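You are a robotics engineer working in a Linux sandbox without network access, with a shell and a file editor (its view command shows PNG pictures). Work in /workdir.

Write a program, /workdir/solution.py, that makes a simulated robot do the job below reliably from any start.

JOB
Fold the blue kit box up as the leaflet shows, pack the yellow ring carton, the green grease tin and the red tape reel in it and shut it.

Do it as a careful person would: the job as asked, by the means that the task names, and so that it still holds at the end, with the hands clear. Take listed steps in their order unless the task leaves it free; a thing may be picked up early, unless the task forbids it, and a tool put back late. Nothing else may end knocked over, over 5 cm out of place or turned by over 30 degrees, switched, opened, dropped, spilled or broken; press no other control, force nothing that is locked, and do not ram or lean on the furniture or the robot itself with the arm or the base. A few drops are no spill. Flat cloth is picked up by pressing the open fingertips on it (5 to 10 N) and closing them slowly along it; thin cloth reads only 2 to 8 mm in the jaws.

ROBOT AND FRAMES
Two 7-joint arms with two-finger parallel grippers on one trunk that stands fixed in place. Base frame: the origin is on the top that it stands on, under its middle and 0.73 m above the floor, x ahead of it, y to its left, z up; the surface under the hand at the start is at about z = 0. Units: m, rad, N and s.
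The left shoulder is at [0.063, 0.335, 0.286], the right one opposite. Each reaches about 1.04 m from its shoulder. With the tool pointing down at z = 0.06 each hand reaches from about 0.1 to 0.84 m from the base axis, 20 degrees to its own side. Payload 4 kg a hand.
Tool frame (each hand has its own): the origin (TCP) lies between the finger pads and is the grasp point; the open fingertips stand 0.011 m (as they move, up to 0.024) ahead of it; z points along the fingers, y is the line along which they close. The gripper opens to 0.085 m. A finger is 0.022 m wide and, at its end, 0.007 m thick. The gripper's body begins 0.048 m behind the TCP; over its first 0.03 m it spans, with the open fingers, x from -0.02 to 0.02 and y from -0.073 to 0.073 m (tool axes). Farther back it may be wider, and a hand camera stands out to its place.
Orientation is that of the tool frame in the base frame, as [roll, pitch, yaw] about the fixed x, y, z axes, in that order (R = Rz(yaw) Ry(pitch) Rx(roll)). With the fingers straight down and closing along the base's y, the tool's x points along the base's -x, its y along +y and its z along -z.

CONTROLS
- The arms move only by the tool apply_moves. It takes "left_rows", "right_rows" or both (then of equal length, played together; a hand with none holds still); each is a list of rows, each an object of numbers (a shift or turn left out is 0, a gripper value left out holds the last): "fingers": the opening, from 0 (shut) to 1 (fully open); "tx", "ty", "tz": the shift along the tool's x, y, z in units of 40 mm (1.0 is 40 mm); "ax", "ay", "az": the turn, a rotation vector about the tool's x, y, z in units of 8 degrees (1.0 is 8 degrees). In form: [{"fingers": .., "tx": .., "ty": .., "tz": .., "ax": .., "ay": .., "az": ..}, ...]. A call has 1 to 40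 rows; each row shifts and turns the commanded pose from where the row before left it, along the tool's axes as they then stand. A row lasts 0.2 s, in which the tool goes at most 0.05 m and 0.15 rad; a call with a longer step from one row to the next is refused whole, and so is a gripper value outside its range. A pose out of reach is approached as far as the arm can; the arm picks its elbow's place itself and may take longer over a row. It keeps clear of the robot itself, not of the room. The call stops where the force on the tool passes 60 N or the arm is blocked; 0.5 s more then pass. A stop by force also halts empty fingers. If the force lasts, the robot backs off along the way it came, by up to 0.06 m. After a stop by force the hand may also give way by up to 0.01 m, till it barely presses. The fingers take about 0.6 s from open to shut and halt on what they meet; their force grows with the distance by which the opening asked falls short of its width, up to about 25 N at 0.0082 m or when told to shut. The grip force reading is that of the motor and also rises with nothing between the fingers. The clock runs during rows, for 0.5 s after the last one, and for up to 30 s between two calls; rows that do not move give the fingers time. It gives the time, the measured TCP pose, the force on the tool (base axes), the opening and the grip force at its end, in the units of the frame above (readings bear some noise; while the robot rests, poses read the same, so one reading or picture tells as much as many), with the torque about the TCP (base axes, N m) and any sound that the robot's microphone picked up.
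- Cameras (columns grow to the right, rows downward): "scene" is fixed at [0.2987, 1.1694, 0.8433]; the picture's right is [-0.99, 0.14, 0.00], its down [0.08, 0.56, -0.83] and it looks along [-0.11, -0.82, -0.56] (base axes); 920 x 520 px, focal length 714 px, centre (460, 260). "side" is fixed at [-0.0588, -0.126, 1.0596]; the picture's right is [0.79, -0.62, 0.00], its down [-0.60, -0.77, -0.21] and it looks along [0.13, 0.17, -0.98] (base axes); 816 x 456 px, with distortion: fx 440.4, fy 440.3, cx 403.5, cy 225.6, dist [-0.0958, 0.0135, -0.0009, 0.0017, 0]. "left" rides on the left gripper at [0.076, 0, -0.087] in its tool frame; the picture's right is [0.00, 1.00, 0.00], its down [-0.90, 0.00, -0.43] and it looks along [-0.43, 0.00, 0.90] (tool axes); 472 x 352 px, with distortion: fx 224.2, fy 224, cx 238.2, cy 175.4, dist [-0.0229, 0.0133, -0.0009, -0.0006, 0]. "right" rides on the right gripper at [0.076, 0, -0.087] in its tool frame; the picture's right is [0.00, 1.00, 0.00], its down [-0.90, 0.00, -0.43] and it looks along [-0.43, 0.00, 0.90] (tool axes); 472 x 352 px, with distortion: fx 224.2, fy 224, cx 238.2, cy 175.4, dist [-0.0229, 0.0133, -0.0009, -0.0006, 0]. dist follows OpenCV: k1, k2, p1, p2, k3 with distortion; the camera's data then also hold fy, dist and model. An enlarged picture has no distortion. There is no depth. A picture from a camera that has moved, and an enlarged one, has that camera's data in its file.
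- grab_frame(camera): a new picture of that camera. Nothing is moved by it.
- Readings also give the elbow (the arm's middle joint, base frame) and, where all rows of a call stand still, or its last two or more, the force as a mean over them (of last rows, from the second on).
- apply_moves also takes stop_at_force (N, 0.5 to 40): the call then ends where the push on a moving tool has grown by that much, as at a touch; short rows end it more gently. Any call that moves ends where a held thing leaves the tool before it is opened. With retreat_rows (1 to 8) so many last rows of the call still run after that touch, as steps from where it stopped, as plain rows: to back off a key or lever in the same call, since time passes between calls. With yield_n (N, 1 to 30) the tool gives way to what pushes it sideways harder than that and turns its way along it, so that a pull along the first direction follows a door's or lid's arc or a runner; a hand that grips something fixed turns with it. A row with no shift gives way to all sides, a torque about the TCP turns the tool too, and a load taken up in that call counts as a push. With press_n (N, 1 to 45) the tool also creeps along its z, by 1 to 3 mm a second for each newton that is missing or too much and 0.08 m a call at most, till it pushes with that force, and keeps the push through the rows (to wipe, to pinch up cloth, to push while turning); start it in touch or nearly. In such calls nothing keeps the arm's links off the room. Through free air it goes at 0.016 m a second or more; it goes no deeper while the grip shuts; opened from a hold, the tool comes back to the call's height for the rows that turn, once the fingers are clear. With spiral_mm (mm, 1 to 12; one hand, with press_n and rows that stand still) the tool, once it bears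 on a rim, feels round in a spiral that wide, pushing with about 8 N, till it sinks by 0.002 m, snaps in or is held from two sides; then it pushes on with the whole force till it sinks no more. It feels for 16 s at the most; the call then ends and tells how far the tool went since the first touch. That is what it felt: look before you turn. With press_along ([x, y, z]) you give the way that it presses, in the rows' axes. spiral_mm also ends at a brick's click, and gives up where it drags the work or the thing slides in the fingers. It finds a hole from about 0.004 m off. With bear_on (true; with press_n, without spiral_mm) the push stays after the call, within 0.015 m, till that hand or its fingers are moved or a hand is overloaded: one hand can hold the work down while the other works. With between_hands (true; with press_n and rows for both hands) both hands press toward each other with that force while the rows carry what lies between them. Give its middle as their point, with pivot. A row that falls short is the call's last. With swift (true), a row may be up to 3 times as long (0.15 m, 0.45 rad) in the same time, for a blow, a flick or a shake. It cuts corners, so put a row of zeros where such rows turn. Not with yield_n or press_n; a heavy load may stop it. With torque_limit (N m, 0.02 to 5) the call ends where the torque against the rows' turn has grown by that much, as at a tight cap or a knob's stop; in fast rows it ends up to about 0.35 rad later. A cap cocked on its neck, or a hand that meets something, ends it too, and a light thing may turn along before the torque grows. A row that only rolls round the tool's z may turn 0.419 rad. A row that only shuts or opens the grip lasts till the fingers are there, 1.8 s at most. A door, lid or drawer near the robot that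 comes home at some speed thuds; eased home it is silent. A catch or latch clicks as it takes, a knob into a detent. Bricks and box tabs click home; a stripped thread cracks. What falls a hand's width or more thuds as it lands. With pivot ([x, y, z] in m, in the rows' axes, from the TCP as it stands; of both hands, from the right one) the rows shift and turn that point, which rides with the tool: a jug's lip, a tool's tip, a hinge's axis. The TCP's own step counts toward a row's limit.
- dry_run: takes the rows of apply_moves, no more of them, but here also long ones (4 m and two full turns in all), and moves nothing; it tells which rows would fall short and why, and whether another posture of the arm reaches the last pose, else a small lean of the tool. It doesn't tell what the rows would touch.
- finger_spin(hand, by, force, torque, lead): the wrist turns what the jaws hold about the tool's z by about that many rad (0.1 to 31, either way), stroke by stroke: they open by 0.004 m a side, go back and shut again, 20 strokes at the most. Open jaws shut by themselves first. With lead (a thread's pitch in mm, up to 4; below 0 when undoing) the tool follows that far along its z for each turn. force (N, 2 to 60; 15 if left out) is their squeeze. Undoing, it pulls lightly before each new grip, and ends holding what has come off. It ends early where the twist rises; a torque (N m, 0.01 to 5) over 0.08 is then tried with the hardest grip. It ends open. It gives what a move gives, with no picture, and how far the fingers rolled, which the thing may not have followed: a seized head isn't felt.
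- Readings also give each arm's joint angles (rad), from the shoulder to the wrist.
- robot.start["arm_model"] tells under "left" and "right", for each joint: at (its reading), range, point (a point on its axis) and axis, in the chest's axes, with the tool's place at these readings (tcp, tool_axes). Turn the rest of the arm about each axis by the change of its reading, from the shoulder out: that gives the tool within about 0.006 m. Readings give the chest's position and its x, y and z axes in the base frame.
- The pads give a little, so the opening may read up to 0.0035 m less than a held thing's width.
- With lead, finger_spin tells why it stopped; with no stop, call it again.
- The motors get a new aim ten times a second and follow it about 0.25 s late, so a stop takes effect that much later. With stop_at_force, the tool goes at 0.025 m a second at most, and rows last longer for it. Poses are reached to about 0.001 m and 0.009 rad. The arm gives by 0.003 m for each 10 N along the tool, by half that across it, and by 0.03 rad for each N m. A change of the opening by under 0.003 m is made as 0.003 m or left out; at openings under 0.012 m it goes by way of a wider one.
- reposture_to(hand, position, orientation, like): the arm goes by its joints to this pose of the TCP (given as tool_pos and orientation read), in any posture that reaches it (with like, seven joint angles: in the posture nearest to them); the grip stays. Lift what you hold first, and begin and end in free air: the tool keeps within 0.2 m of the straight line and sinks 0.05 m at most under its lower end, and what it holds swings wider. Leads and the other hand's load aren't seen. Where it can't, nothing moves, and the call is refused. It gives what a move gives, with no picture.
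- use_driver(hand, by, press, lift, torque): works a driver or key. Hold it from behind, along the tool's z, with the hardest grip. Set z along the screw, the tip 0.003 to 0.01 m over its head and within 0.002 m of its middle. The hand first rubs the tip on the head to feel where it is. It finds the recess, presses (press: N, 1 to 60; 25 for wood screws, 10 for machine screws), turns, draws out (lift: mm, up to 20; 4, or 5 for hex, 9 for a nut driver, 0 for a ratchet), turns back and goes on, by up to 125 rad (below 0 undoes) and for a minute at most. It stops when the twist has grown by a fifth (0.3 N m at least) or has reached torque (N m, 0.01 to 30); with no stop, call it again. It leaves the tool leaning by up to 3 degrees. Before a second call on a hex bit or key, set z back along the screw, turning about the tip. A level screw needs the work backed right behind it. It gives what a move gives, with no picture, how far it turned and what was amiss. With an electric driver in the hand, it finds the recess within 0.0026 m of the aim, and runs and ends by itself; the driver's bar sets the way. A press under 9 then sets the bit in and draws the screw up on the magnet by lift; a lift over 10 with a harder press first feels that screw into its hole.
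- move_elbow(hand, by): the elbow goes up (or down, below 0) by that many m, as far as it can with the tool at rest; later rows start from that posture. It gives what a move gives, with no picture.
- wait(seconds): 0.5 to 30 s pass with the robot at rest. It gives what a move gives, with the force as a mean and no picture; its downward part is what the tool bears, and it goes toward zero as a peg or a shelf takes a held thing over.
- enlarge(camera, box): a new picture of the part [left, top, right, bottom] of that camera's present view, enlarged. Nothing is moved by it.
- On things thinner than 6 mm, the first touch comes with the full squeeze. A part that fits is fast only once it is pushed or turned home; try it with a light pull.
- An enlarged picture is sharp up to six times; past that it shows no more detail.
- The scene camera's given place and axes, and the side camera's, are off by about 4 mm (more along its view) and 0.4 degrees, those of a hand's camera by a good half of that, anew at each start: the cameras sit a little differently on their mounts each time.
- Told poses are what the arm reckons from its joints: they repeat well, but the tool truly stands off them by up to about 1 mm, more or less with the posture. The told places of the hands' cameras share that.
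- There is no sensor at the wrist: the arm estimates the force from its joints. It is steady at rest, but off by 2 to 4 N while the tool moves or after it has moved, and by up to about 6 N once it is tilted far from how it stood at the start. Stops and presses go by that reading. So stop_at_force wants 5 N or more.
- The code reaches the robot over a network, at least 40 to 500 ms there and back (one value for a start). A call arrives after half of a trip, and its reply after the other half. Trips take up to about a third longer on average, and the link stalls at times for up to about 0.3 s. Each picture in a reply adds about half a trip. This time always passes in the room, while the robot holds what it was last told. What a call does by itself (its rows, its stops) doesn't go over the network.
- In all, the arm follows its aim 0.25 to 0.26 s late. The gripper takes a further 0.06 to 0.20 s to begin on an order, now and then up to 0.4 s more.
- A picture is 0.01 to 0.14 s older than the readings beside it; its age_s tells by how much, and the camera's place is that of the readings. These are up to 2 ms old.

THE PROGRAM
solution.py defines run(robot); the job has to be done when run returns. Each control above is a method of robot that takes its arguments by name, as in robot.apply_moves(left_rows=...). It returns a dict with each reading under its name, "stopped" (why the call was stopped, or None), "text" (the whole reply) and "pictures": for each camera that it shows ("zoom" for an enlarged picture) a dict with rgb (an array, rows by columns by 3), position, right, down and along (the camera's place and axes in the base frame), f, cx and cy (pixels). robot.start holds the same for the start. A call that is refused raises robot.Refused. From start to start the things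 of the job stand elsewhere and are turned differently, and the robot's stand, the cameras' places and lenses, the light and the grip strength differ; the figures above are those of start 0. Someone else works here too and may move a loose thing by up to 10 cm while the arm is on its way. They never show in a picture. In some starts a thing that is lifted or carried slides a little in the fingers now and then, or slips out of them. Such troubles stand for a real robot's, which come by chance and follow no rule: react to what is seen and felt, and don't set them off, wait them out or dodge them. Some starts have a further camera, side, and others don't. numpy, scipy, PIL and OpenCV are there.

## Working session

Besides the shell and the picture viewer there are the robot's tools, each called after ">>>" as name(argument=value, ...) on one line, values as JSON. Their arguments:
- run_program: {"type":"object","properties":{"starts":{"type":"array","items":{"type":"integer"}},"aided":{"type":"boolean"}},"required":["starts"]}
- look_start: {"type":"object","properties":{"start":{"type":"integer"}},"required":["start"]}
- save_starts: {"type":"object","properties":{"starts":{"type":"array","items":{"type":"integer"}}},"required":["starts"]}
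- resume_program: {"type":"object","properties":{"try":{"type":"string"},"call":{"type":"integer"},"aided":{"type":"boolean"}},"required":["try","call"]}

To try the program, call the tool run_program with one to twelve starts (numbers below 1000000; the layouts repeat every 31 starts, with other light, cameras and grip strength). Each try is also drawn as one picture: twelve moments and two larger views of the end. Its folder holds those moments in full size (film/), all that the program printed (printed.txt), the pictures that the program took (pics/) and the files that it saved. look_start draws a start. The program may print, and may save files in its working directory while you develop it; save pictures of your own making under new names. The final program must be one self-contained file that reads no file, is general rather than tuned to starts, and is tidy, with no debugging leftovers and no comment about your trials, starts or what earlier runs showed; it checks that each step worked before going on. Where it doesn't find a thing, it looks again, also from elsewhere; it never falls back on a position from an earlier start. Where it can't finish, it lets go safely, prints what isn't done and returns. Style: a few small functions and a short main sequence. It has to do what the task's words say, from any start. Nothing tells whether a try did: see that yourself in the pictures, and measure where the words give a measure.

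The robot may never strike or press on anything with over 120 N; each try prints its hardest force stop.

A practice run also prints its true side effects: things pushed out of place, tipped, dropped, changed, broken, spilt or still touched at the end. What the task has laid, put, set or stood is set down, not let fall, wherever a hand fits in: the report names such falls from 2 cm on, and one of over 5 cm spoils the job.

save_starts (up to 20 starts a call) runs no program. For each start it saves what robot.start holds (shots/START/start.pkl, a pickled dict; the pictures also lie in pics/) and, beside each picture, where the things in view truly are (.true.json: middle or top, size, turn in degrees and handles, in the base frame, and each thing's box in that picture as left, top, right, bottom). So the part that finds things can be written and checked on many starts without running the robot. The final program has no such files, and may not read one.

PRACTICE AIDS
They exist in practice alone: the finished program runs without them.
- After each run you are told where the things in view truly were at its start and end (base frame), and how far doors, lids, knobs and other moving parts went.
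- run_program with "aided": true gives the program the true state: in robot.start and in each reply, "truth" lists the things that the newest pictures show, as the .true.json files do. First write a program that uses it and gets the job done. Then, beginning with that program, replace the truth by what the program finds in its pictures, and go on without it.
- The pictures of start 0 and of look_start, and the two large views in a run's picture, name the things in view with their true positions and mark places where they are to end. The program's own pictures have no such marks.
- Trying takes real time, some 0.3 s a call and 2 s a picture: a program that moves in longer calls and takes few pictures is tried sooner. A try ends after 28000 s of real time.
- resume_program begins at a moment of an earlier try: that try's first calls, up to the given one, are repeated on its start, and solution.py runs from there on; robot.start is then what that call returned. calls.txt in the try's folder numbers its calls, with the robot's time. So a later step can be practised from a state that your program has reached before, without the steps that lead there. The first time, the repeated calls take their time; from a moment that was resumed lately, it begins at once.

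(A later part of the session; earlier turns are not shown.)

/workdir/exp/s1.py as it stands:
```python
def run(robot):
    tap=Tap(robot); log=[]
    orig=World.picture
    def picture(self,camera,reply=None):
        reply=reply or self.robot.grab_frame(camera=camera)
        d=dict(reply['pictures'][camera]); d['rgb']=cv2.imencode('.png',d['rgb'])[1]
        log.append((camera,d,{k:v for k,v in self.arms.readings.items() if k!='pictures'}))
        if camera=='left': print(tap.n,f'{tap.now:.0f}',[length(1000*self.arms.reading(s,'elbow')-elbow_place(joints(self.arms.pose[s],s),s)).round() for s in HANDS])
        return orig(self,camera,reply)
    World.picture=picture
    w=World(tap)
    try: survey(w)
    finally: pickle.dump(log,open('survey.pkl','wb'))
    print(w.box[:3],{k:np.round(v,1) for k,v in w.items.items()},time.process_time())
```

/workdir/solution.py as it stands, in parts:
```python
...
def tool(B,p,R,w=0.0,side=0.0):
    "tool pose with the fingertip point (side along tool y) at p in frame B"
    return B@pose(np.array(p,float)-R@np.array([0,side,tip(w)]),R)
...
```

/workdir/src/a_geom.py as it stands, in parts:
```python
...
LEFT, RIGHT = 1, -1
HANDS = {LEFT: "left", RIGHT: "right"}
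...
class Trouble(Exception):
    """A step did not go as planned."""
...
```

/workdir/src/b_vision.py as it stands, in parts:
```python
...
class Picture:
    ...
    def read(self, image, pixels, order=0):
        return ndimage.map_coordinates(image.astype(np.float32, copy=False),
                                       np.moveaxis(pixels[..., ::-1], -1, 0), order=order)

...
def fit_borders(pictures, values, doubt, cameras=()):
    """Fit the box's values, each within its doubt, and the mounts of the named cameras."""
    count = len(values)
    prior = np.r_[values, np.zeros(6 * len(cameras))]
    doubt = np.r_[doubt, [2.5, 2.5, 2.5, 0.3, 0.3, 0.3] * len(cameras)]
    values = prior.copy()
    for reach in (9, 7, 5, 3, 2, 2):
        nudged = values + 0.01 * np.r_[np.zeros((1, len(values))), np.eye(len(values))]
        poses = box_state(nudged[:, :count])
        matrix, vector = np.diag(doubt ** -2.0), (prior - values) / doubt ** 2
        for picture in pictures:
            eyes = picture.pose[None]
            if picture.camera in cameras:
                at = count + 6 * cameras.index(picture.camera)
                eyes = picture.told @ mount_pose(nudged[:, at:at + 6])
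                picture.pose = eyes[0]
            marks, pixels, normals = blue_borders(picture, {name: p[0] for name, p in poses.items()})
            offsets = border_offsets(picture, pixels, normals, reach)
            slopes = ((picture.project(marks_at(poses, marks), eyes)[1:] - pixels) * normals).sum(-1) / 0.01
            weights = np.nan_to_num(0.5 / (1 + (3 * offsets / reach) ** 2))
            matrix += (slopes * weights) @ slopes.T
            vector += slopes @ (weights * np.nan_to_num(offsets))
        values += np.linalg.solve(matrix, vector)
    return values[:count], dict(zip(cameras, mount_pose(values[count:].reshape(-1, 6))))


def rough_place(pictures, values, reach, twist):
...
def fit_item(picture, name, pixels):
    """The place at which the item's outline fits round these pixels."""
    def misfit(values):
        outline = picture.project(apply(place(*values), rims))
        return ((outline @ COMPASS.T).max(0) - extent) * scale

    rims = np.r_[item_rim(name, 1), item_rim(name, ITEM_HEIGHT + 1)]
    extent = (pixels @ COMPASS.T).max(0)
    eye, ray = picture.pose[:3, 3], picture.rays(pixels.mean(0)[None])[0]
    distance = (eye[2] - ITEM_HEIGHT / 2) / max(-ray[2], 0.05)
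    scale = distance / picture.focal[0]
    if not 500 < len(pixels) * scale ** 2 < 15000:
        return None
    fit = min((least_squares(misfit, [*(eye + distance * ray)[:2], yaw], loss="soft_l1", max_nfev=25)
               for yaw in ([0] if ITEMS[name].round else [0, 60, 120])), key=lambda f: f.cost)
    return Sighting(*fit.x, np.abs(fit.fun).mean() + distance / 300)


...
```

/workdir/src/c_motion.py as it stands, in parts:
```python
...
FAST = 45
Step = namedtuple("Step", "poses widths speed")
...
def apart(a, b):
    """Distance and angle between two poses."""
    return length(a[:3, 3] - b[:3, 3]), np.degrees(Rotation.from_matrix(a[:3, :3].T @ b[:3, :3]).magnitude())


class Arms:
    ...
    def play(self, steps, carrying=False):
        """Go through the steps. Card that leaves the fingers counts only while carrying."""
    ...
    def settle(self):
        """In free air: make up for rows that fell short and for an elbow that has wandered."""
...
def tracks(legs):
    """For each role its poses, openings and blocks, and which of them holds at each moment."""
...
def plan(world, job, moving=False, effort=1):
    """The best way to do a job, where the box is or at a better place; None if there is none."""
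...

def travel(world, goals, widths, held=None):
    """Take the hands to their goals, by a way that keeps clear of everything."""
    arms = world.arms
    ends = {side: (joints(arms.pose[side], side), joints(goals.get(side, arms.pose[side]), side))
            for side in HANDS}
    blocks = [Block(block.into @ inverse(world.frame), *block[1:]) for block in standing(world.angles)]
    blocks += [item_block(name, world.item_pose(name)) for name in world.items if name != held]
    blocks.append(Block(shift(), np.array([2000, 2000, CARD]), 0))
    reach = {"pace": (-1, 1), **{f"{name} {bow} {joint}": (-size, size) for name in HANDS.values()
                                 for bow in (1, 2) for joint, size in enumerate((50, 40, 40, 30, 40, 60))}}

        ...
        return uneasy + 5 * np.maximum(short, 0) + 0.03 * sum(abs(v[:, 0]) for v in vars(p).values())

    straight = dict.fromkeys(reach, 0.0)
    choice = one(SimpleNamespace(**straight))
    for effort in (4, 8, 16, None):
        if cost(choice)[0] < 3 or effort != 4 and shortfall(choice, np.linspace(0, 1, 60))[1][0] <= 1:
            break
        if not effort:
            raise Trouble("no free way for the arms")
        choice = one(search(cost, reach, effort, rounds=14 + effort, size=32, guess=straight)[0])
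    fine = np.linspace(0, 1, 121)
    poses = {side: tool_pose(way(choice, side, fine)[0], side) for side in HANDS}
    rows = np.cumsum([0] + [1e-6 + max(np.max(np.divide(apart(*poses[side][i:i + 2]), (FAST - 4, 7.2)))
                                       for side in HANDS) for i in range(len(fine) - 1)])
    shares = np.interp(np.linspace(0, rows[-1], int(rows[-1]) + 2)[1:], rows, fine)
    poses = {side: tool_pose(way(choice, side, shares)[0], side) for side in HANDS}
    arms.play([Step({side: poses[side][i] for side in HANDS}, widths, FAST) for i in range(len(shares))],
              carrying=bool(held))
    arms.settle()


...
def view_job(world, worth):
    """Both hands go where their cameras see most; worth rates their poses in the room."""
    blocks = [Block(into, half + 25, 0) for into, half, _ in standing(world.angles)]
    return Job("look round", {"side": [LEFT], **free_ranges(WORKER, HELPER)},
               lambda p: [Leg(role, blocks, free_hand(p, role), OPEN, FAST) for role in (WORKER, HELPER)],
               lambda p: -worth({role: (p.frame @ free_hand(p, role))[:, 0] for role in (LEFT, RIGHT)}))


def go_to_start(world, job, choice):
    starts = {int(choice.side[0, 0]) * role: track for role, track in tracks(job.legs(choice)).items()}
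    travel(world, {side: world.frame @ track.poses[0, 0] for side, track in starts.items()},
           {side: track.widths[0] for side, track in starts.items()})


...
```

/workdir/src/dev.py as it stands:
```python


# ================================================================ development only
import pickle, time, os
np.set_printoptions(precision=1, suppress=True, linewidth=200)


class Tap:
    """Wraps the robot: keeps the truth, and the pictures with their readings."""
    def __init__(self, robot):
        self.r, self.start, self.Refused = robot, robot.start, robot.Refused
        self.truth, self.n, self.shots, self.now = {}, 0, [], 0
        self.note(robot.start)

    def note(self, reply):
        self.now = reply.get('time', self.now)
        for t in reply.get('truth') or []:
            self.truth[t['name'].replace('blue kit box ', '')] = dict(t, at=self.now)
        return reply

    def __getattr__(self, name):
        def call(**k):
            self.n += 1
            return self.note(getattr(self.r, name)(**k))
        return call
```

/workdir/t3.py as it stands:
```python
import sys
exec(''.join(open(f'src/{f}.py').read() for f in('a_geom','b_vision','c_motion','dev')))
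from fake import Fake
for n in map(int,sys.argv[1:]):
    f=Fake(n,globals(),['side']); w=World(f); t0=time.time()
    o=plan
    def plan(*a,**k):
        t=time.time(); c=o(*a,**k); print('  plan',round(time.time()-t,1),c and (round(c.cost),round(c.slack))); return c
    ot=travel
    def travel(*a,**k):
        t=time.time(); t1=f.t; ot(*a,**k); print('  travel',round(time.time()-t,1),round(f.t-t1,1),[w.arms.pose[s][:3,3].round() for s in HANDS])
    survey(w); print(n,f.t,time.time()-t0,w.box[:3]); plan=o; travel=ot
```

```bash
cd /workdir; cat lib.py; ls exp; for f in exp/e18.py exp/e19.py exp/e20.py exp/e21.py exp/e22.py exp/e30.py exp/e31.py; do echo "#### $f"; cat $f; done
```

```text
import numpy as np, time
from scipy.spatial.transform import Rotation as Rot, Slerp
np.set_printoptions(precision=4,suppress=True,linewidth=200)
def unit(v):
    v=np.asarray(v,float); return v/np.linalg.norm(v)
def rot(axis,deg): return Rot.from_rotvec(unit(axis)*np.radians(deg)).as_matrix()
def pose(p,R):
    T=np.eye(4); T[:3,:3]=R; T[:3,3]=p; return T
def axes(z,y=None,x=None):
    z=unit(z)
    if y is not None:
        x=unit(np.cross(y,z)); y=np.cross(z,x)
    else:
        y=unit(np.cross(z,x)); x=np.cross(y,z)
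    return np.column_stack([x,y,z])
def tip(w): return 0.011+np.sqrt(0.0575**2-(0.037-(0.085-w)/2)**2)-0.044
def interp(A,B,s):
    rv=Rot.from_matrix(A[:3,:3].T@B[:3,:3]).as_rotvec()
    return pose(A[:3,3]+s*(B[:3,3]-A[:3,3]),A[:3,:3]@Rot.from_rotvec(rv*s).as_matrix())
def dist(A,B):
    return np.linalg.norm(A[:3,3]-B[:3,3]),Rot.from_matrix(A[:3,:3].T@B[:3,:3]).magnitude()
import pickle
START=None
def use(n):
    global START
    START=pickle.load(open(f'/workdir/shots/{n}/start.pkl','rb'))
class Bot:
    def __init__(s,robot):
        s.r=robot; s.last=robot.start if 'left_tool_pos' in robot.start else robot.wait(seconds=0.5); s.cmd={h:s.meas(h) for h in ('left','right')}; s.truth={}; s.note(robot.start); s.n=0
        s.w={h:s.last[h+'_opening'] for h in s.cmd}
        import glob
        if robot.start.get('time',1)>0:
            for f in sorted(glob.glob('/workdir/runs/*/cmd.pkl'))[::-1][:60]:
                d=pickle.load(open(f,'rb'))
                t,l,r=s.key()
                hit=[k for k in d if -1.2<k[0]-t<0.25 and np.abs(np.r_[k[1],k[2]]-np.r_[l,r]).max()<0.0007]
                if hit: s.cmd,s.w=map(dict,d[hit[-1]]); print('cmd restored',hit[-1],s.key()); break
            else: raise Exception(f'cmd NOT restored {s.key()}')
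    log={}
    def key(s): return (s.last['time'],tuple(s.last['left_tool_pos']),tuple(s.last['right_tool_pos']))
    def save(s):
        s.log[s.key()]=(dict(s.cmd),dict(s.w)); pickle.dump(s.log,open('cmd.pkl','wb'))
    def meas(s,h): return pose(s.last[h+'_tool_pos'],Rot.from_euler('xyz',s.last[h+'_orientation']).as_matrix())
    def F(s,h): return np.array(s.last[h+'_ft_force'])
    def note(s,r):
        if 'time' in r and 'left_tool_pos' in r: s.last=r
        if r.get('truth'): s.tn=getattr(s,'n',0)
        for t in r.get('truth') or []: s.truth[t['name'].replace('blue kit box ','')]=dict(t,at=s.last['time'])
        return r
    def call(s,name,**k):
        s.n+=1
        return s.note(getattr(s.r,name)(**k))
    def rows(s,h,way,step,turn):
        "way: list of (T,w or None)"
        out=[]; A=s.cmd[h]; w0=s.w[h]
        for B,w in way:
            d,a=dist(A,B); n=max(1,int(np.ceil(max(d/step,a/turn)-1e-9)))
            for i in range(1,n+1): out.append((interp(A,B,i/n),None if w is None else w0+(w-w0)*i/n))
            A=B; w0=w0 if w is None else w
        return out
    def play(s,step=0.04,turn=0.14,opts={},**ways):
        ways={h:[x if isinstance(x,tuple) else (x,None) for x in (w if isinstance(w,list) else [w])] for h,w in ways.items()}
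        P={h:s.rows(h,w,step,turn) for h,w in ways.items()}
        n=max(map(len,P.values()))
        for h in P: P[h]+= [(P[h][-1][0],None)]*(n-len(P[h]))
        for i in range(0,n,40):
            k=dict(opts)
            for h in P:
                rows=[]
                for B,w in P[h][i:i+40]:
                    D=np.linalg.inv(s.cmd[h])@B; rv=Rot.from_matrix(D[:3,:3]).as_rotvec()/np.radians(8); t=D[:3,3]/0.04
                    row=dict(tx=t[0],ty=t[1],tz=t[2],ax=rv[0],ay=rv[1],az=rv[2])
                    if w is not None: row['fingers']=float(np.clip(w/0.085,0,1)); s.w[h]=w
                    rows.append({a:float(b) for a,b in row.items()}); s.cmd[h]=B
                k[h+'_rows']=rows
            r=s.call('apply_moves',**k)
            if r['stopped']: s.sync()
            elif opts:
                for h in P: s.cmd[h]=s.meas(h)
            if r['stopped']:
                print('  stopped:',r['stopped'][:90])
                if 'force' in r['stopped'] and not opts: s.save(); raise Exception('force stop')
                break
        s.save()
        return r
    def sync(s,*hs):
        for h in hs or s.cmd: s.cmd[h]=s.meas(h)
    def show(s,tag='',*hs):
        for h in hs or s.cmd:
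            M=s.meas(h); print(f'    {h[0]} e',np.round((M[:3,3]-s.cmd[h][:3,3])*1000,1),'F',s.F(h),'w',s.last[h+'_opening'],'g',s.last[h+'_grasp_force'])
    def angles(s,tag=''):
        old=getattr(s,'old',{}); s.old=dict(old); new={n:t['now'] for n,t in s.truth.items() if 'now' in t and abs(t['now']-old.get(n,0))>1.0}; s.old.update(new)
        bx=s.truth['blue kit box']; bx=(bx['centre'],bx['yaw'],bx['tilt']); ch=bx!=getattr(s,'bx',0); s.bx=bx
        print(f'[{s.n}] {tag}',' '.join(f"{''.join(w[0] for w in n.split())}={v:.0f}" for n,v in new.items()),bx if ch else '')
    def box(s):
        b=s.truth['blue kit box']; c=np.array(b['centre']); yaw=np.radians(b['yaw'])
        t=s.truth.get('lid flap')
        if t and t['at']==b['at'] and t['pivot'][2]<0.01:
            d=np.array(t['pivot'])-c; yaw=np.arctan2(d[1],d[0])-np.pi/2
        return pose([c[0],c[1],0],rot([0,0,1],np.degrees(yaw)))
    def zoom(s,P,size=0.15,cam='scene'):
        c=START['pictures'][cam]
        d=np.asarray(P)-c['position']; z=d@c['along']; u=c['f']*(d@c['right'])/z+c['cx']; v=c['f']*(d@c['down'])/z+c['cy']; r=c['f']*size/z/2
        H,W=c['rgb'].shape[:2]
        return s.call('enlarge',camera=cam,box=[int(max(0,u-r*W/H)),int(max(0,v-r)),int(min(W,u+r*W/H)),int(min(H,v+r))])
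def skew(a): return np.array([[0,-a[2],a[1]],[a[2],0,-a[0]],[-a[1],a[0],0]])
class Arm:
    def __init__(s,start,h):
        start=START
        m=start['arm_model'][h]; s.at=np.array(m['at']); s.lo,s.hi=np.array(m['range']).T
        s.pt=np.array(m['point'])+start['chest position']; s.ax=np.array([unit(a) for a in m['axis']])
        s.T0=pose(np.array(m['tcp'])+start['chest position'],Rot.from_euler('xyz',start[h+'_orientation']).as_matrix())
        s.K=[skew(a) for a in s.ax]; s.K2=[k@k for k in s.K]
    def fk(s,q):
        R=np.eye(3); t=np.zeros(3); P=[];A=[]
        for i in range(7):
            P.append(R@s.pt[i]+t); A.append(R@s.ax[i]); d=q[i]-s.at[i]
            Ri=np.eye(3)+np.sin(d)*s.K[i]+(1-np.cos(d))*s.K2[i]
            t=t+R@(s.pt[i]-Ri@s.pt[i]); R=R@Ri
        return pose(t,R)@s.T0,np.array(P),np.array(A)
    def ik(s,T,q,it=60,q3=0.0):
        q=np.array(q,float)
        for _ in range(it):
            M,P,A=s.fk(q); e=np.r_[T[:3,3]-M[:3,3],0.3*Rot.from_matrix(T[:3,:3]@M[:3,:3].T).as_rotvec(),0.05*(q3-q[2])]
            if np.abs(e).max()<1e-4: break
            J=np.vstack([np.cross(A,M[:3,3]-P).T,0.3*A.T,0.05*np.eye(7)[2]])
            dq=np.linalg.solve(J.T@J+1e-4*np.eye(7),J.T@e); q+=dq*min(1,0.4/np.abs(dq).max())
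        q[6]=(q[6]+np.pi)%(2*np.pi)-np.pi
        return q,np.abs(e[:6]).max()
def home(b,h,T):
    a=Arm(b.r.start,h); sh=a.pt[1]; az=np.arctan2(T[1,3]-sh[1],T[0,3]-sh[0])*(1 if h=='right' else -1)
    q,e=a.ik(T,[az,0.3,0,1.8,0,1.1,0])
    r=b.call('reposture_to',hand=h,position=T[:3,3].tolist(),orientation=Rot.from_matrix(T[:3,:3]).as_euler('xyz').tolist(),like=q.tolist())
    b.cmd[h]=T; b.save(); print(h,'like',q,'got',r[h+'_joint angles'],r['stopped']); return r
def tool(B,p,R,w=0.0,side=0.0):
    "tool pose with the fingertip point (side along tool y) at p in frame B"
    return B@pose(np.array(p,float)-R@np.array([0,side,tip(w)]),R)
def down(cam_deg,lean=0,to_deg=0):
    "tool down, camera side towards cam_deg; wrist leans by lean towards to_deg"
    R=rot([0,0,1],cam_deg)@axes([0,0,-1],x=[1,0,0])
    a=np.radians(to_deg)
    return rot([-np.sin(a),np.cos(a),0],lean)@R
def up(T,dz):
    T=T.copy(); T[2,3]+=dz; return T
I4=np.eye(4)
def corner(B,p,R,off,w=0.0):
    "tool pose so that the tool-frame point (off x, off y, tip) lies at p"
    return B@pose(np.array(p,float)-R@np.array([off[0],off[1],tip(w)]),R)
def look(b,tag,B,p=(0,0,0.02),size=0.25,*hs):
    b.zoom((B@[*p,1])[:3],size); b.angles(tag)
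    if hs: b.show(tag,*hs)
def hold(b,h,B,p,R,depth=0.008,high=0.09):
    b.play(**{h:[(tool(B,[p[0],p[1],high],R),0.0),tool(B,[p[0],p[1],0.014],R)]})
    lift=0.011*abs(R[2,0])+0.007*abs(R[2,1])
    b.play(**{h:[tool(B,[p[0],p[1],lift-depth],R)]},step=0.005); b.show('hold',h)
def release(b,h,dz=0.1):
    b.play(**{h:[up(b.cmd[h],0.015)]},step=0.008); b.play(**{h:[up(b.cmd[h],dz)]})
def padpose(Hf,cam,w,lean=4):
    "C(x,z): the outer pad's inner bottom edge at (x,z) of the hinge frame; cam=+1: camera to +y of that frame"
    R=down(90*cam,lean,0); sg=np.sign((R@[0,1,0])[0])
    return lambda x,z:corner(Hf,[x,0,z],R,(0,sg*w/2),w)
def shift(T,d):
    T=T.copy(); T[:3,3]+=d; return T
def fold(b,h,B,hinge,out_deg,L,cam,top,dbg=False,pre=0.017,w=0.06,r=None,lean=5):
    o='left' if h=='right' else 'right'; H0=b.cmd[o]
    Hf=B@pose([hinge[0],hinge[1],0],rot([0,0,1],out_deg)); C=padpose(Hf,cam,w,lean); out=Hf[:3,0]
    r=r or L-0.011
    b.play(**{h:[(C(L+0.006,0.08),w),C(L+0.006,0.012)]})
    b.play(**{h:[C(L+0.006,0.002),C(L+0.006,-0.002)]},step=0.005)
    if dbg: b.show('down',h)
    b.play(**{h:[C(L+0.001,-0.002)]+[C(L-pre*k,-0.002) for k in (.25,.5,.75,1)],o:[H0]+[shift(H0,out*0.005*k) for k in (.25,.5,.75,1)]},step=0.006)
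    if dbg: look(b,'in',Hf,(0,0,0.02),0.14,h,o)
    ts=np.arange(5,71,5); 
    way=[C(L*np.cos(np.radians(t))-np.interp(t,[35,70],[pre,0.005]),L*np.sin(np.radians(t))*0.75-0.001) for t in ts]
    b.play(**{h:way[:7]},step=0.006)
    if dbg: look(b,'arc',Hf,(0,0,0.02),0.14,h,o)
    b.play(**{h:way[7:],o:[H0]},step=0.006)
    if dbg: look(b,'arc',Hf,(0,0,0.02),0.14,h)
    def at(th):
        t=np.radians(th); n=0.0015-0.004
        return C(r*np.cos(t)+n*np.sin(t),0.0015+r*np.sin(t)-n*np.cos(t))
    b.play(**{h:[at(a) for a in np.linspace(90,top,9)]},step=0.006)
    look(b,'top',Hf,(0,0,0.02),0.14,h)
    b.play(**{h:[at(a) for a in np.linspace(top,90,5)]+[C(0.015,r),C(0.015,0.08)]},step=0.012)
    look(b,'free',Hf,(0,0,0.02),0.14)
def ear(b,h,B,sx,sy,R,top=168,r=0.034,z=0.010,side=88,dbg=False,first=-45):
    "closed fingers sweep the ear at corner (sx,sy) inward"
    lean=z/np.tan(np.radians(side))
    H=np.array([sx*(0.0815+lean),sy*0.0783])
    def at(th,gap=0.0):
        t=np.radians(th); d=np.array([-sx*np.sin(t),sy*np.cos(t)]); n=np.array([sx*np.cos(t),sy*np.sin(t)])
        cs=[R[:2,0]*a*0.011+R[:2,1]*c*0.010 for a in(-1,1) for c in(-1,1)]
        s=max(c@n for c in cs)
        p=H+d*r+n*(0.0015+s+gap); return [p[0],p[1],z]
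    p=at(first,0.014)
    b.play(**{h:[(tool(B,[p[0],p[1],0.075],R),0.0),tool(B,p,R)]})
    b.play(**{h:[tool(B,at(t),R) for t in range(first,91,15)]},step=0.012)
    if dbg: look(b,'90',B,(H[0],H[1],0.02),0.14,h)
    b.play(**{h:[tool(B,at(t),R) for t in np.linspace(100,top,7)]},step=0.012)
    look(b,'top',B,(H[0],H[1],0.02),0.14,h)
    p=at(top,0.012)
    b.play(**{h:[tool(B,p,R),tool(B,[p[0],p[1],0.075],R)]},step=0.012)
    look(b,'free',B,(H[0],H[1],0.02),0.14)

def tilt(cam_deg,lx,ly):
    "tool down, wrist leaning by lx degrees toward +x and ly toward +y"
    return down(cam_deg,np.hypot(lx,ly),np.degrees(np.arctan2(ly,lx)))
def front(b,h,B,cam,roll,dbg=True):
    Hf=B@pose([0,-0.1206,0],rot([0,0,1],-90)); L=0.043; w=0.06; pre=0.014
    R=rot([1,0,0],roll)@down(90*cam,5,0); sg=np.sign((R@[0,1,0])[0]); low=-np.sign(R[2,0])*0.011
    C=lambda x,z:corner(Hf,[x,0,z],R,(low,sg*w/2),w)
    see=lambda t:look(b,t,Hf,(0,0,0.03),0.16,h)
    b.play(**{h:[(C(L+0.008,0.07),w),C(L+0.008,0.012)]})
    b.play(**{h:[C(L+0.008,0.002),C(L+0.008,-0.002),C(L-pre,-0.002)]},step=0.006)
    way=[C(L*np.cos(np.radians(t))-pre,L*np.sin(np.radians(t))*0.8-0.001) for t in np.arange(5,46,5)]
    b.play(**{h:way},step=0.006); see('45')
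    b.play(**{h:[C(0.05,0.02),C(0.05,0.001)]},step=0.012); see('free')
    Hf=B@pose([0,-0.0816,0],rot([0,0,1],-90))
    b.play(**{h:[C(x/1000,z/1000) for x,z in((74,1),(70,8),(63,18),(52,31))]},step=0.008); see('a')
    b.play(**{h:[C(x/1000,z/1000) for x,z in((40,42),(23,52))]},step=0.008); see('b')
    b.play(**{h:[C(x/1000,z/1000) for x,z in((0,57),(-21,53))]},step=0.008); see('c')
    b.play(**{h:[C(x/1000,z/1000) for x,z in((0,57),(23,55),(55,55),(55,90))]},step=0.02); see('free')
def rollover(b,h,B,cam,roll,tl=12):
    Hf=B@pose([0,-0.0816,0],rot([0,0,1],-90)); L=0.082
    R=rot([1,0,0],roll)@down(90*cam,tl,0); sg=np.sign((R@[0,1,0])[0])
    see=lambda t:look(b,t,Hf,(0,0,0.03),0.16,h)
    D=lambda x,z,w:(corner(Hf,[x/1000,0,z/1000],R,(0,-sg*w/2000),w/1000),w/1000)   # inner face of the inner pad
    b.play(**{h:[D(75,90,0),D(75,90,0),D(75,50,0)]})
    b.play(**{h:[D(30,53,0),D(7,60,0),D(-12,61,0),D(-21,57,0)]},step=0.01); see('closed')
    for x,z,w in ((-21,57,28),(-24,48,29),(-24,38,28),(-20,29,25),(-15,22,19),(-7.5,18,0)):
        r=b.play(**{h:[D(x,z,w)]*3 if w else [(D(x,z,8)[0],0.0)]*3},step=0.004); see((x,z,w))
        if 'lick' in r['text']: print(r['text'][-200:])
    b.play(**{h:[D(-18,18,28)]*3}); see('open')
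    b.play(**{h:[D(-10,80,28)]}); see('out')

def over(b,h,B,sx,y,cam,top=170):
    Hf=B@pose([sx*0.0815,y,0],rot([0,0,1],90-90*sx)); C=padpose(Hf,cam,0.06,5); r=0.031
    def at(th):
        t=np.radians(th); n=0.0015-0.004
        return C(r*np.cos(t)+n*np.sin(t),0.0015+r*np.sin(t)-n*np.cos(t))
    b.play(**{h:[C(0.025,0.07),C(0.025,0.03)]})
    b.play(**{h:[at(a) for a in range(90,top+1,10)]},step=0.006); look(b,'over',Hf,(0,0,0.02),0.14,h)
    b.play(**{h:[at(a) for a in range(top-10,89,-10)]+[C(0.015,r),C(0.015,0.08)]},step=0.012); look(b,'free',Hf,(0,0,0.02),0.14)
def nudge(b,h,B,sx,y,R):
    P=lambda x,z:tool(B,[sx*x,y,z],R)
    b.play(**{h:[(P(0.11,0.07),0.0),P(0.11,0.028)]})
    b.play(**{h:[P(0.0885,0.028),P(0.0885,0.028)]},step=0.008); look(b,'nudge',B,(sx*0.08,y,0.02),0.14,h)
    b.play(**{h:[P(0.105,0.028),P(0.105,0.07)]},step=0.015); look(b,'free',B,(sx*0.08,y,0.02),0.14)
def flap(b,h,B,hinge,out_deg,L,cam,roll=0,pre=14,top=170,dbg=True):
    "L, pre in mm"
    Hf=B@pose([hinge[0],hinge[1],0],rot([0,0,1],out_deg))
    see=lambda t:look(b,t,Hf,(0.0,0,0.02),0.14,h)
    def O(x,z,w=45,tl=5):
        R=rot([1,0,0],roll)@down(90*cam,tl,0); sg=np.sign((R@[0,1,0])[0]); low=-np.sign(np.round(R[2,0],3))*0.011
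        return (corner(Hf,[x/1000,0,z/1000],R,(low,sg*w/2000),w/1000),w/1000)
    go=lambda P,step=0.006:b.play(**{h:[O(*p) for p in P]},step=step)
    go([(L+8,70),(L+8,12)],0.04); go([(L+8,2),(L+8,-1.5),(L-pre,-1.5)],0.005)
    if dbg: see('in')
    go([(L*np.cos(t)-pre*(1-0.3*t),L*np.sin(t)*0.85-1) for t in np.radians(range(5,46,5))])
    if dbg: see('45')
    go([(L+6,20),(L+6,0)],0.012); see('free')
    r=L-9
    go([(L*np.cos(t)-2,max(0,L*np.sin(t)-9)) for t in np.radians(range(15,91,15))],0.008)
    if dbg: see('90')
    at=lambda t:(r*np.cos(t)-2*np.sin(t),1.5+r*np.sin(t)+2*np.cos(t),np.interp(t,[1.7,2.3],[45,22]))
    go([at(t) for t in np.radians(range(100,top+1,10))]); see('top')
    go([at(t)[:2]+(22,) for t in np.radians(range(top-15,89,-15))]+[(14,r,22),(14,70,22)],0.015); see('free')
e1.py
e10.py
e11.py
e12.py
e13.py
e14.py
e15.py
e16.py
e17.py
e18.py
e19.py
e2.py
e20.py
e21.py
e22.py
e23.py
e24.py
e25.py
e26.py
e27.py
e28.py
e29.py
e3.py
e30.py
e31.py
e32.py
e33.py
e34.py
e4.py
e5.py
e6.py
e7.py
e8.py
e9.py
s1.py
#### exp/e18.py
def front3(b,h,B,cam,roll):
    Hf=B@pose([0,-0.0816,0],rot([0,0,1],-90))
    see=lambda t:look(b,t,Hf,(0.02,0,0.04),0.16,h)
    def O(x,z,w=60,tl=4,inner=False,cmd=None):
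        R=rot([1,0,0],roll)@down(90*cam,tl,0); sg=np.sign((R@[0,1,0])[0]); low=-np.sign(R[2,0])*0.011
        return (corner(Hf,[x/1000,0,z/1000],R,(low,sg*w/2000*(-1 if inner else 1)),w/1000),w/1000 if cmd is None else cmd)
    go=lambda P,step=0.006:b.play(**{h:[O(*p) for p in P]},step=step)
    go([(90,70),(90,12)],0.04); go([(90,2),(90,-1.5),(72,-1.5)],0.005)
    go([(72-43*(1-np.cos(t))-min(1,t/0.26),43*np.sin(t)*0.88-1) for t in np.radians(range(5,41,5))])
    go([(90,25),(90,0)],0.012); see('free')
    for P in (((79,0),(76.5,10),(70.5,22),(62,34),(52.5,44),(42,53)),((25,63),(7,68,50),(-10,67,40),(-25,63,30)),((-30,58,30),(-32,50,30),(-33,40,30))):
        go(P,0.008); see(P[-1])
    go([(-33,40,w) for w in(22,14,6,0,0)]); see('closed')
    go([(-33,40,0,-4,True)]+[(-33,40,w,-4,True) for w in(8,16,24,32,42,42)]); see('opened')
    for P in (((-32,38,42,6),(-31,36,36,6)),((-29,29,31,4),(-25,24,26,2)),((-20,19,21,0),(-14,15,15,-1)),((-8,13,10,-2),(-8,13,9,-2))):
        r=go([(*p,True,0.0 if p[2]<10 else None) for p in P for _ in (0,1)],0.004); see(P[-1])
        if 'lick' in r['text']: print(r['text'][:200])
    go([(-15,15,22,0,True)]*3); see('open')
    go([(-15,80,22,0,True)],0.03); see('out')
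def run(robot):
    use(8)
    b=Bot(robot); b.zoom([0.25,0.0,0],0.3); B=b.box(); h='left'
    b.play(left=[tool(B,[0.0,-0.17,0.1],down(180,5,180))])
    front3(b,h,B,-1,12)
#### exp/e19.py
def front3(b,h,B,cam,roll):
    Hf=B@pose([0,-0.0816,0],rot([0,0,1],-90))
    see=lambda t:look(b,t,Hf,(0.02,0,0.04),0.16,h)
    def O(x,z,w=60,tl=4,inner=False,cmd=None):
        R=rot([1,0,0],roll)@down(90*cam,tl,0); sg=np.sign((R@[0,1,0])[0]); low=-np.sign(R[2,0])*0.011
        return (corner(Hf,[x/1000,0,z/1000],R,(low,sg*w/2000*(-1 if inner else 1)),w/1000),w/1000 if cmd is None else cmd)
    go=lambda P,step=0.006:b.play(**{h:[O(*p) for p in P]},step=step)
    go([(-30,46,0,-6,True)]+[(-30,46,w,-6,True) for w in(8,16,24,32,42,42)]); see('opened')
    for P in (((-30,44,42,8),(-30,39,40,8),(-30,36,34,8)),((-29,29,31,4),(-25,24,26,2)),((-20,19,21,0),(-14,15,15,-1)),((-8,13,10,-2),(-8,13,9,-2))):
        r=go([(*p,True,0.0 if p[2]<10 else None) for p in P for _ in (0,1)],0.004); see(P[-1])
        if 'lick' in r['text']: print(r['text'][:200])
    go([(-15,15,22,0,True)]*3); see('open')
    go([(-15,80,22,0,True)],0.03); see('out')
def run(robot):
    use(8)
    b=Bot(robot); b.zoom([0.25,0.0,0],0.3); B=b.box(); h='left'
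    front3(b,h,B,-1,12)
#### exp/e20.py
def front3(b,h,B,cam,roll):
    Hf=B@pose([0,-0.0816,0],rot([0,0,1],-90))
    see=lambda t:look(b,t,Hf,(0.02,0,0.04),0.16,h)
    def O(x,z,w=60,tl=4,inner=False,cmd=None):
        R=rot([1,0,0],roll)@down(90*cam,tl,0); sg=np.sign((R@[0,1,0])[0]); low=-np.sign(R[2,0])*0.011
        return (corner(Hf,[x/1000,0,z/1000],R,(low,sg*w/2000*(-1 if inner else 1)),w/1000),w/1000 if cmd is None else cmd)
    go=lambda P,step=0.006:b.play(**{h:[O(*p) for p in P]},step=step)
    for P in (((-27,15,28,0),(-26,8,27,0)),((-20,9,21,0),),((-15,10,16,0),),((-8,10,9,0),),((-8,10,9,8),)):
        r=go([(*p,True,0.0 if p[2]<10 else None) for p in P for _ in (0,1)],0.004); see(P[-1])
        if 'lick' in r['text']: print(r['text'][:200])
    go([(-15,15,22,0,True)]*3); see('open')
    go([(-15,80,22,0,True)],0.03); see('out')
def run(robot):
    use(8)
    b=Bot(robot); b.zoom([0.25,0.0,0],0.3); B=b.box(); h='left'
    front3(b,h,B,-1,12)
#### exp/e21.py
def front3(b,h,B,cam,roll):
    Hf=B@pose([0,-0.0816,0],rot([0,0,1],-90))
    see=lambda t:look(b,t,Hf,(0.02,0,0.04),0.16,h)
    def O(x,z,w=60,tl=4,inner=False,cmd=None):
        R=rot([1,0,0],roll)@down(90*cam,tl,0); sg=np.sign((R@[0,1,0])[0]); low=-np.sign(R[2,0])*0.011
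        return (corner(Hf,[x/1000,0,z/1000],R,(low,sg*w/2000*(-1 if inner else 1)),w/1000),w/1000 if cmd is None else cmd)
    go=lambda P,step=0.006:b.play(**{h:[O(*p) for p in P]},step=step)
    for P in [((-8,10,9,t),) for t in (-8,4,-8,4,-8,0)]:
        r=go([(*p,True,0.0 if p[2]<10 else None) for p in P for _ in (0,1)],0.004); see(P[-1])
        if 'lick' in r['text']: print([l for l in r['text'].split('\n') if 'lick' in l])
    go([(-15,15,22,0,True)]*3); see('open')
    go([(-15,80,22,0,True)],0.03); see('out')
def run(robot):
    use(8)
    b=Bot(robot); b.zoom([0.25,0.0,0],0.3); B=b.box(); h='left'
    front3(b,h,B,-1,12)
#### exp/e22.py
def run(robot):
    use(8)
    b=Bot(robot); b.zoom([0.25,0.0,0],0.3); B=b.box()
    Hf=B@pose([0,-0.0816,0],rot([0,0,1],-90)); R=rot([1,0,0],17)@down(-90,0,0)
    G=lambda z:tool(Hf,[-0.0035,0,z],R)
    b.play(left=[(G(0.08),0.03),G(0.016)]); b.play(left=[(G(0.016),0.0)]*3); release(b,'right',0.06)
    d=np.array([0,0.16,0]); b.play(left=[shift(b.cmd['left'],d)],step=0.02)
    b.play(left=[(b.cmd['left'],0.025)]*3); b.play(left=[up(b.cmd['left'],0.08)])
    b.zoom([0.25,0.1,0],0.4); B=b.box(); print(B[:2,3])
    b.play(left=[tool(B,[0.05,0.05,0.1],down(270,5,0))])
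    hold(b,'right',B,(0,0.24),down(90,25,90),0.014)
    flap(b,'left',B,(0.077,0.178),0,30.5,-1)
    b.zoom([0.25,0.1,0],0.4); B=b.box()
    flap(b,'left',B,(-0.077,0.178),180,30.5,1)
#### exp/e30.py
def run(robot):
    use(8)
    b=Bot(robot); b.zoom([0.25,0.1,0],0.4); B=b.box(); h='right'
    Hf=B@pose([0,0.0817,0],rot([0,0,1],90))
    see=lambda t:look(b,t,B,(0,0.03,0.07),0.3,h,'left')
    def G(a,tl,d=0.032):
        t=np.radians(a); p=np.array([0.1915*np.cos(t),0,0.0015+0.1915*np.sin(t)])
        R=down(90,tl,180); return Hf@pose(p-R[:,2]*d,R)
    b.play(right=[(G(0,0),0.003)],step=0.008); b.play(right=[(G(0,0),0.0)]*2); see('pinch')
    release(b,'left',0.09)
    hold(b,'left',B,(-0.01,-0.02),tilt(270,-22,-22),0.005)
    b.play(right=[G(a,a*0.25) for a in range(5,86,5)],step=0.025); see('85')
    b.play(right=[G(a,21) for a in range(75,29,-15)],step=0.035)
    T=b.cmd[h]
    b.play(right=[(T,0.05)]*3); b.play(right=[shift(T,-T[:3,2]*0.05)]); see('free')
    e=lambda a:np.array([np.cos(np.radians(a)),0,np.sin(np.radians(a))])
    def P(bw,l,lean,gap=0):
        R=down(0,lean,0); a=bw+l
        c=np.array([0,0,0.0015])+0.039*e(bw)+0.1545*e(a)+0.0015*e(a-90)
        d=R[:,2] if a<90-lean else -e(a)
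        p=c+d*0.02+R[:,0]*gap
        return (corner(Hf,p,R,(-0.011,0)),0.0)
    T=b.cmd['left']; b.play(left=[shift(T,-T[:3,2]*0.01)],step=0.005); b.play(left=[shift(T,-T[:3,2]*0.08)])
    R=tilt(270,-14,-25); H=lambda d:corner(B,np.array([0,-0.083,0.042])+R[:,2]*d,R,(-0.003,0))
    b.play(left=[H(-0.04),H(-0.008)]); b.play(left=[H(0.005)],step=0.004)
    bw=31; l=0
    b.play(right=[(up(P(bw,l,25,0.035)[0],0.07),0.0),P(bw,l,25,0.035)]); b.play(right=[P(bw,l,25,-0.002)],step=0.008)
    b.play(right=[P(a,l+(10-l)*min(1,(a-bw)/25),25,-0.002) for a in np.linspace(bw,55,6)],step=0.02); see('55')
    b.play(right=[P(a,10,25) for a in range(60,91,5)]+[P(90,a,25) for a in range(15,51,5)],step=0.02); see('50')
#### exp/e31.py
def run(robot):
    use(8)
    b=Bot(robot); b.zoom([0.25,0.1,0],0.4); B=pose([0.2606,0.1822,0],rot([0,0,1],-176.2)); h='right'
    Hf=B@pose([0,0.0817,0],rot([0,0,1],90))
    see=lambda t:look(b,t,B,(0,-0.02,0.06),0.22,h,'left')
    e=lambda a:np.array([np.cos(np.radians(a)),0,np.sin(np.radians(a))])
    def P(bw,l,lean,gap=0):
        R=down(0,lean,0); a=bw+l
        c=np.array([0,0,0.0015])+0.039*e(bw)+0.1545*e(a)+0.0015*e(a-90)
        d=R[:,2] if a<90-lean else -e(a)
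        p=c+d*0.02+R[:,0]*gap
        return (corner(Hf,p,R,(-0.011,0)),0.0)
    def Q(al,rel,lean,r=0.017,gap=0):
        a=180-al; p=np.array([0,0,0.0403])+0.1531*e(a)+r*e(a+rel)+(0.0015+gap)*e(a+rel-90)
        return corner(Hf,p,rot([1,0,0],-12)@down(180,lean,180),(-0.011,0))
    T=b.cmd['left']; b.play(left=[shift(T,-T[:3,2]*0.01)],step=0.005); b.play(left=[shift(T,-T[:3,2]*0.03+B[:3,1]*-0.03)]); see('left')
    b.play(right=[P(90,a,28) for a in range(53,63,3)],step=0.015)
    b.play(left=[shift(Q(28,51,28,0.06),[0,0,0.04]),Q(28,51,28,gap=0.015)]); see('over')
    b.play(left=[Q(a,52,28) for a in (28,25,22)],step=0.006); see('take')
    T=b.cmd[h]; S=lambda x,z:corner(Hf,[x,0,z],down(0,15,0),(-0.011,0))
    b.play(right=[shift(T,-T[:3,2]*0.03),S(0.015,0.10),S(0.015,0.02)]); b.play(right=[S(0.002,0.02)],step=0.006); see('behind')
    b.play(left=[Q(19,53,24),Q(16,56,20)]+[Q(16,a,18) for a in range(66,107,10)],step=0.005); see('tuck')
    b.play(left=[Q(12,102,16),Q(8,98,15)],step=0.005); see('in')
    T=b.cmd['left']; b.play(left=[shift(T,B[:3,1]*-0.015+[0,0,0.005])],step=0.005); see('off')
    D=lambda z:tool(B,[0,-0.045,z],rot([0,1,0],-12)@down(270,10,270))
    b.play(left=[up(b.cmd['left'],0.03),D(0.085)]); r=b.play(left=[D(0.041)],step=0.006); see('shut'); print('heard' in r['text'])
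    b.play(left=[D(0.06)],step=0.006); see('up')
    b.play(right=[S(0.02,0.02),S(0.03,0.1)],left=[D(0.15)]); see('free')
    b.call('wait',seconds=30); see('30s')
    b.call('wait',seconds=30); see('60s')
```

View /workdir/v/layouts.png

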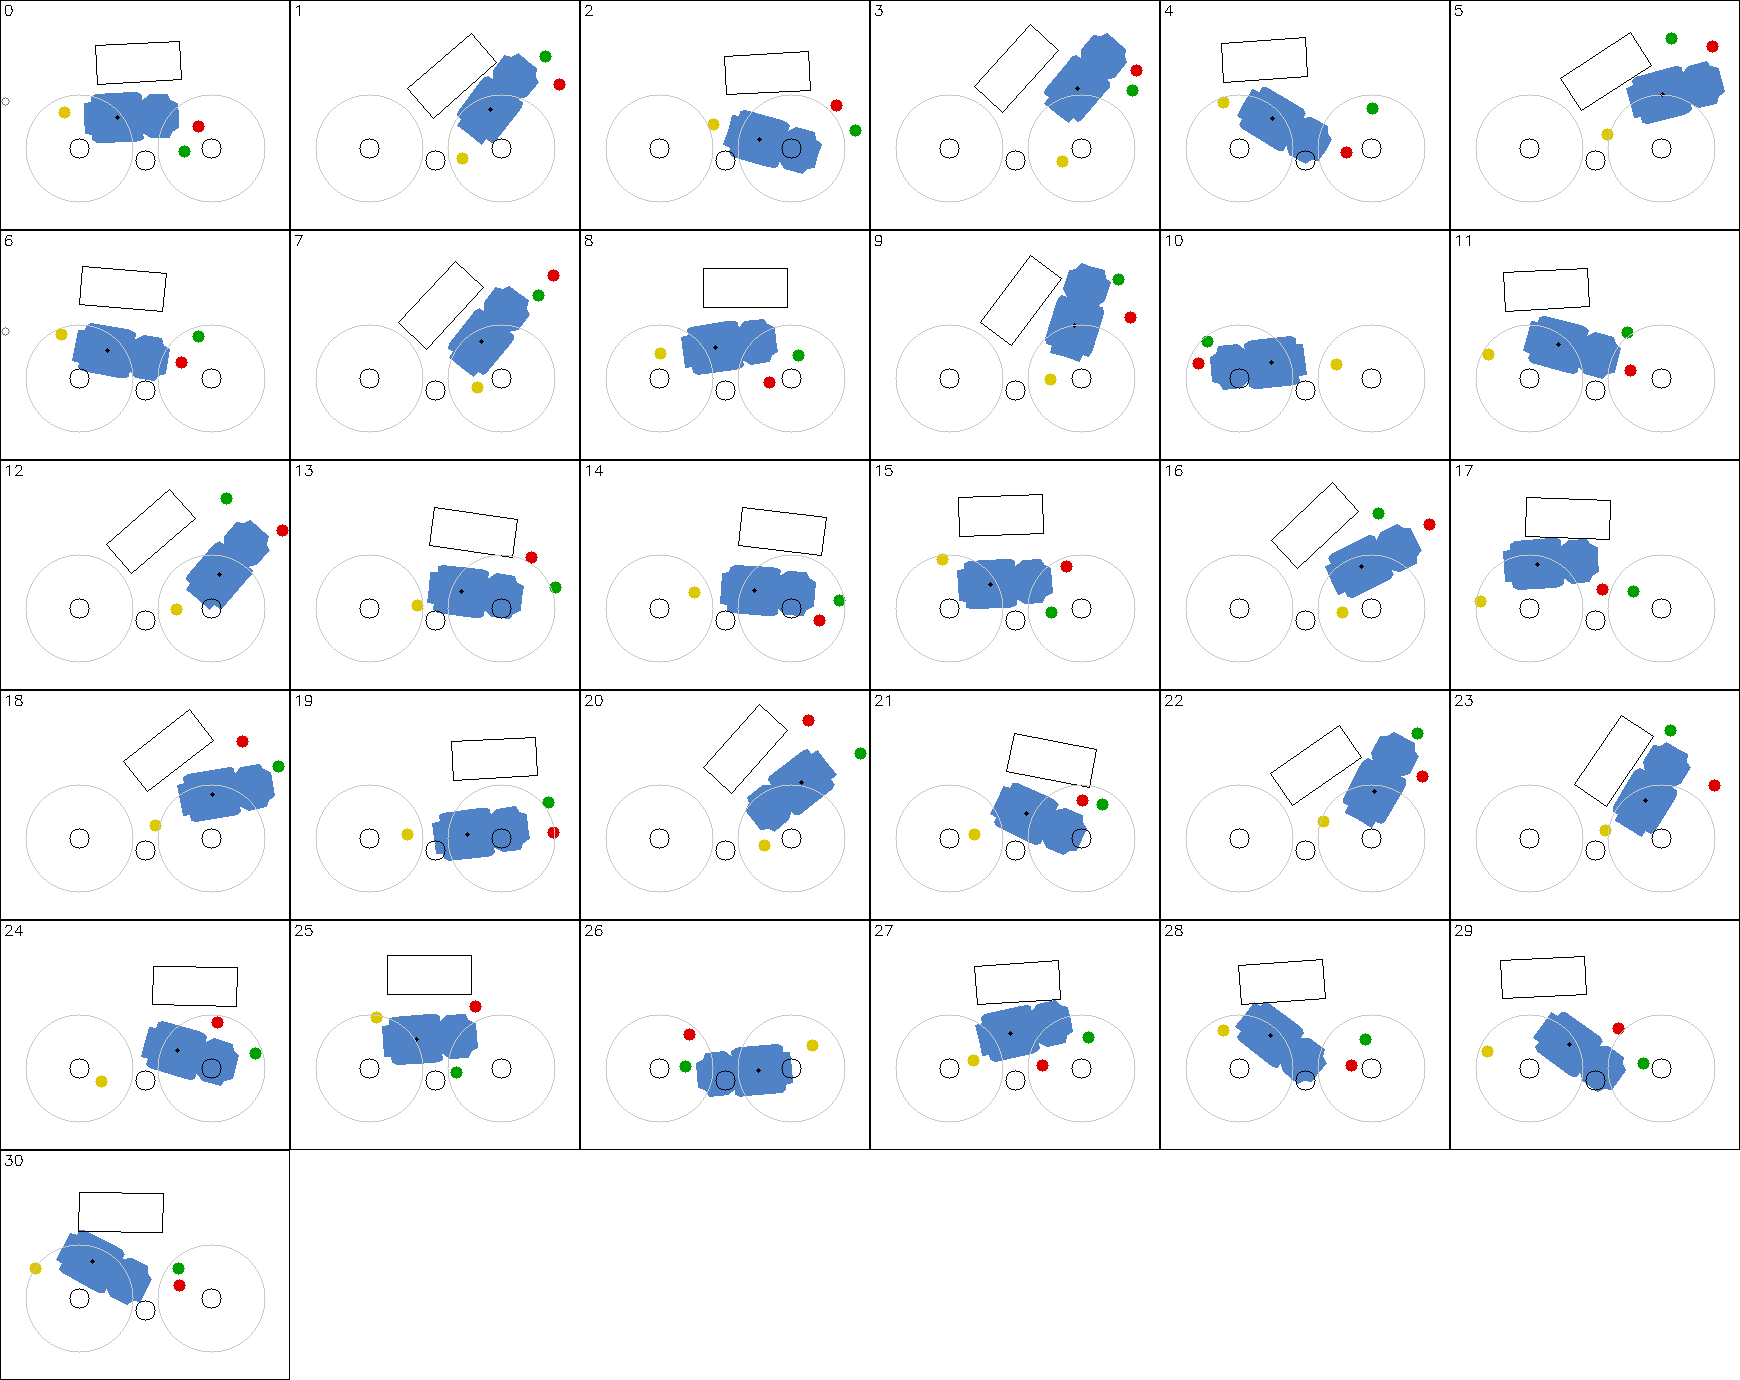

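```bash
cd /workdir; python3 - <<'E'
s=open('src/c_motion.py').read()
s=s.replace('''def travel(world, goals, widths, held=None):
    """Take the hands to their goals, by a way that keeps clear of everything."""
''','''def route(world, goals, widths, held):
    """Steps that take the hands to their goals clear of everything; None if none are found."""
''')
s=s.replace('''            raise Trouble("no free way for the arms")
        choice''','''            return None
        choice''')
s=s.replace('''    arms.play([Step({side: poses[side][i] for side in HANDS}, widths, FAST) for i in range(len(shares))],
              carrying=bool(held))
    arms.settle()
''','''    return [Step({side: poses[side][i] for side in HANDS}, widths, FAST) for i in range(len(shares))]


def travel(world, goals, widths, held=None):
    """Go to the goals, if need be by way of places where the hands are high and well apart."""
    goals = {**world.arms.pose, **goals}
    for _ in range(4):
        steps = route(world, goals, widths, held)
        if steps:
            world.arms.play(steps, carrying=bool(held))
            return world.arms.settle()
        job = view_job(world, lambda tools: sum(0.1 * tool[:, 2, 3] + 0.05 * np.minimum(side * tool[:, 1, 3], 330)
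                                                + 20 * -tool[:, 2, 2] for side, tool in tools.items()))
        choice = plan(world, job)
        steps = choice and route(world, starts(world, job, choice)[0], {}, held)
        world.arms.play(steps or [], carrying=bool(held))
    raise Trouble("no free way for the arms")
''')
s=s.replace('''def go_to_start(world, job, choice):
    starts = {int(choice.side[0, 0]) * role: track for role, track in tracks(job.legs(choice)).items()}
    travel(world, {side: world.frame @ track.poses[0, 0] for side, track in starts.items()},
           {side: track.widths[0] for side, track in starts.items()})
''','''def starts(world, job, choice):
    """The poses and openings with which the hands begin a job."""
    hands = {int(choice.side[0, 0]) * role: track for role, track in tracks(job.legs(choice)).items()}
    return ({side: world.frame @ track.poses[0, 0] for side, track in hands.items()},
            {side: track.widths[0] for side, track in hands.items()})
''')
s=s.replace('''        go_to_start(world, job, choice)
''','''        travel(world, *starts(world, job, choice))
''')
s=s.replace('''            return value

        seen +=''','''            return value + 0.1 * np.minimum(tools[LEFT][:, 1, 3] - tools[RIGHT][:, 1, 3], 300)

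        seen +=''')
open('src/c_motion.py','w').write(s)
E
python3 t3.py 26 10 5
cat > mk2 <<'E'
#!/bin/sh
cd /workdir; cat src/a_geom.py src/b_vision.py src/c_motion.py $(ls src/d_*.py src/e_*.py 2>/dev/null) src/dev.py "$@" > solution.py
E
chmod +x mk2; ./mk2 exp/s1.py
```

```text
  plan 0.2 (-135, 24)
  travel 0.6 6.4 [array([116., 113., 285.]), array([ 127., -198.,  269.])]
  plan 0.2 (-111, 18)
  travel 0.5 8.4 [array([148., 116., 215.]), array([  -8., -184.,  231.])]
  plan 0.3 (-92, 16)
  travel 0.5 4.8 [array([196., 117., 144.]), array([ 103., -184.,  198.])]
26 31.99999999999999 9.985022783279419 [  41.5 -180.7    5.5]
  plan 0.2 (-124, 29)
  travel 0.0 3.4 [array([176., 400., 224.]), array([230.,  96., 258.])]
  plan 0.2 (-120, 16)
  travel 0.0 6.4 [array([208., 339., 216.]), array([169.,  39., 129.])]
  plan 0.2 (-95, 19)
  travel 0.3 4.2 [array([198., 393., 165.]), array([145.,  82., 150.])]
10 26.199999999999992 7.813758373260498 [135.1 165.6   6.4]
  plan 0.2 (-132, 26)
  travel 0.0 6.4 [array([ 295., -207.,  247.]), array([ 270., -525.,  181.])]
  plan 0.2 (-123, 29)
  travel 0.0 6.4 [array([ 325., -235.,  259.]), array([ 303., -536.,  139.])]
  plan 0.2 (-96, 42)
  travel 0.0 4.8 [array([ 344., -243.,  148.]), array([ 342., -550.,  171.])]
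5 29.99999999999999 10.198089838027954 [ 325.6 -332.9 -166.1]
```

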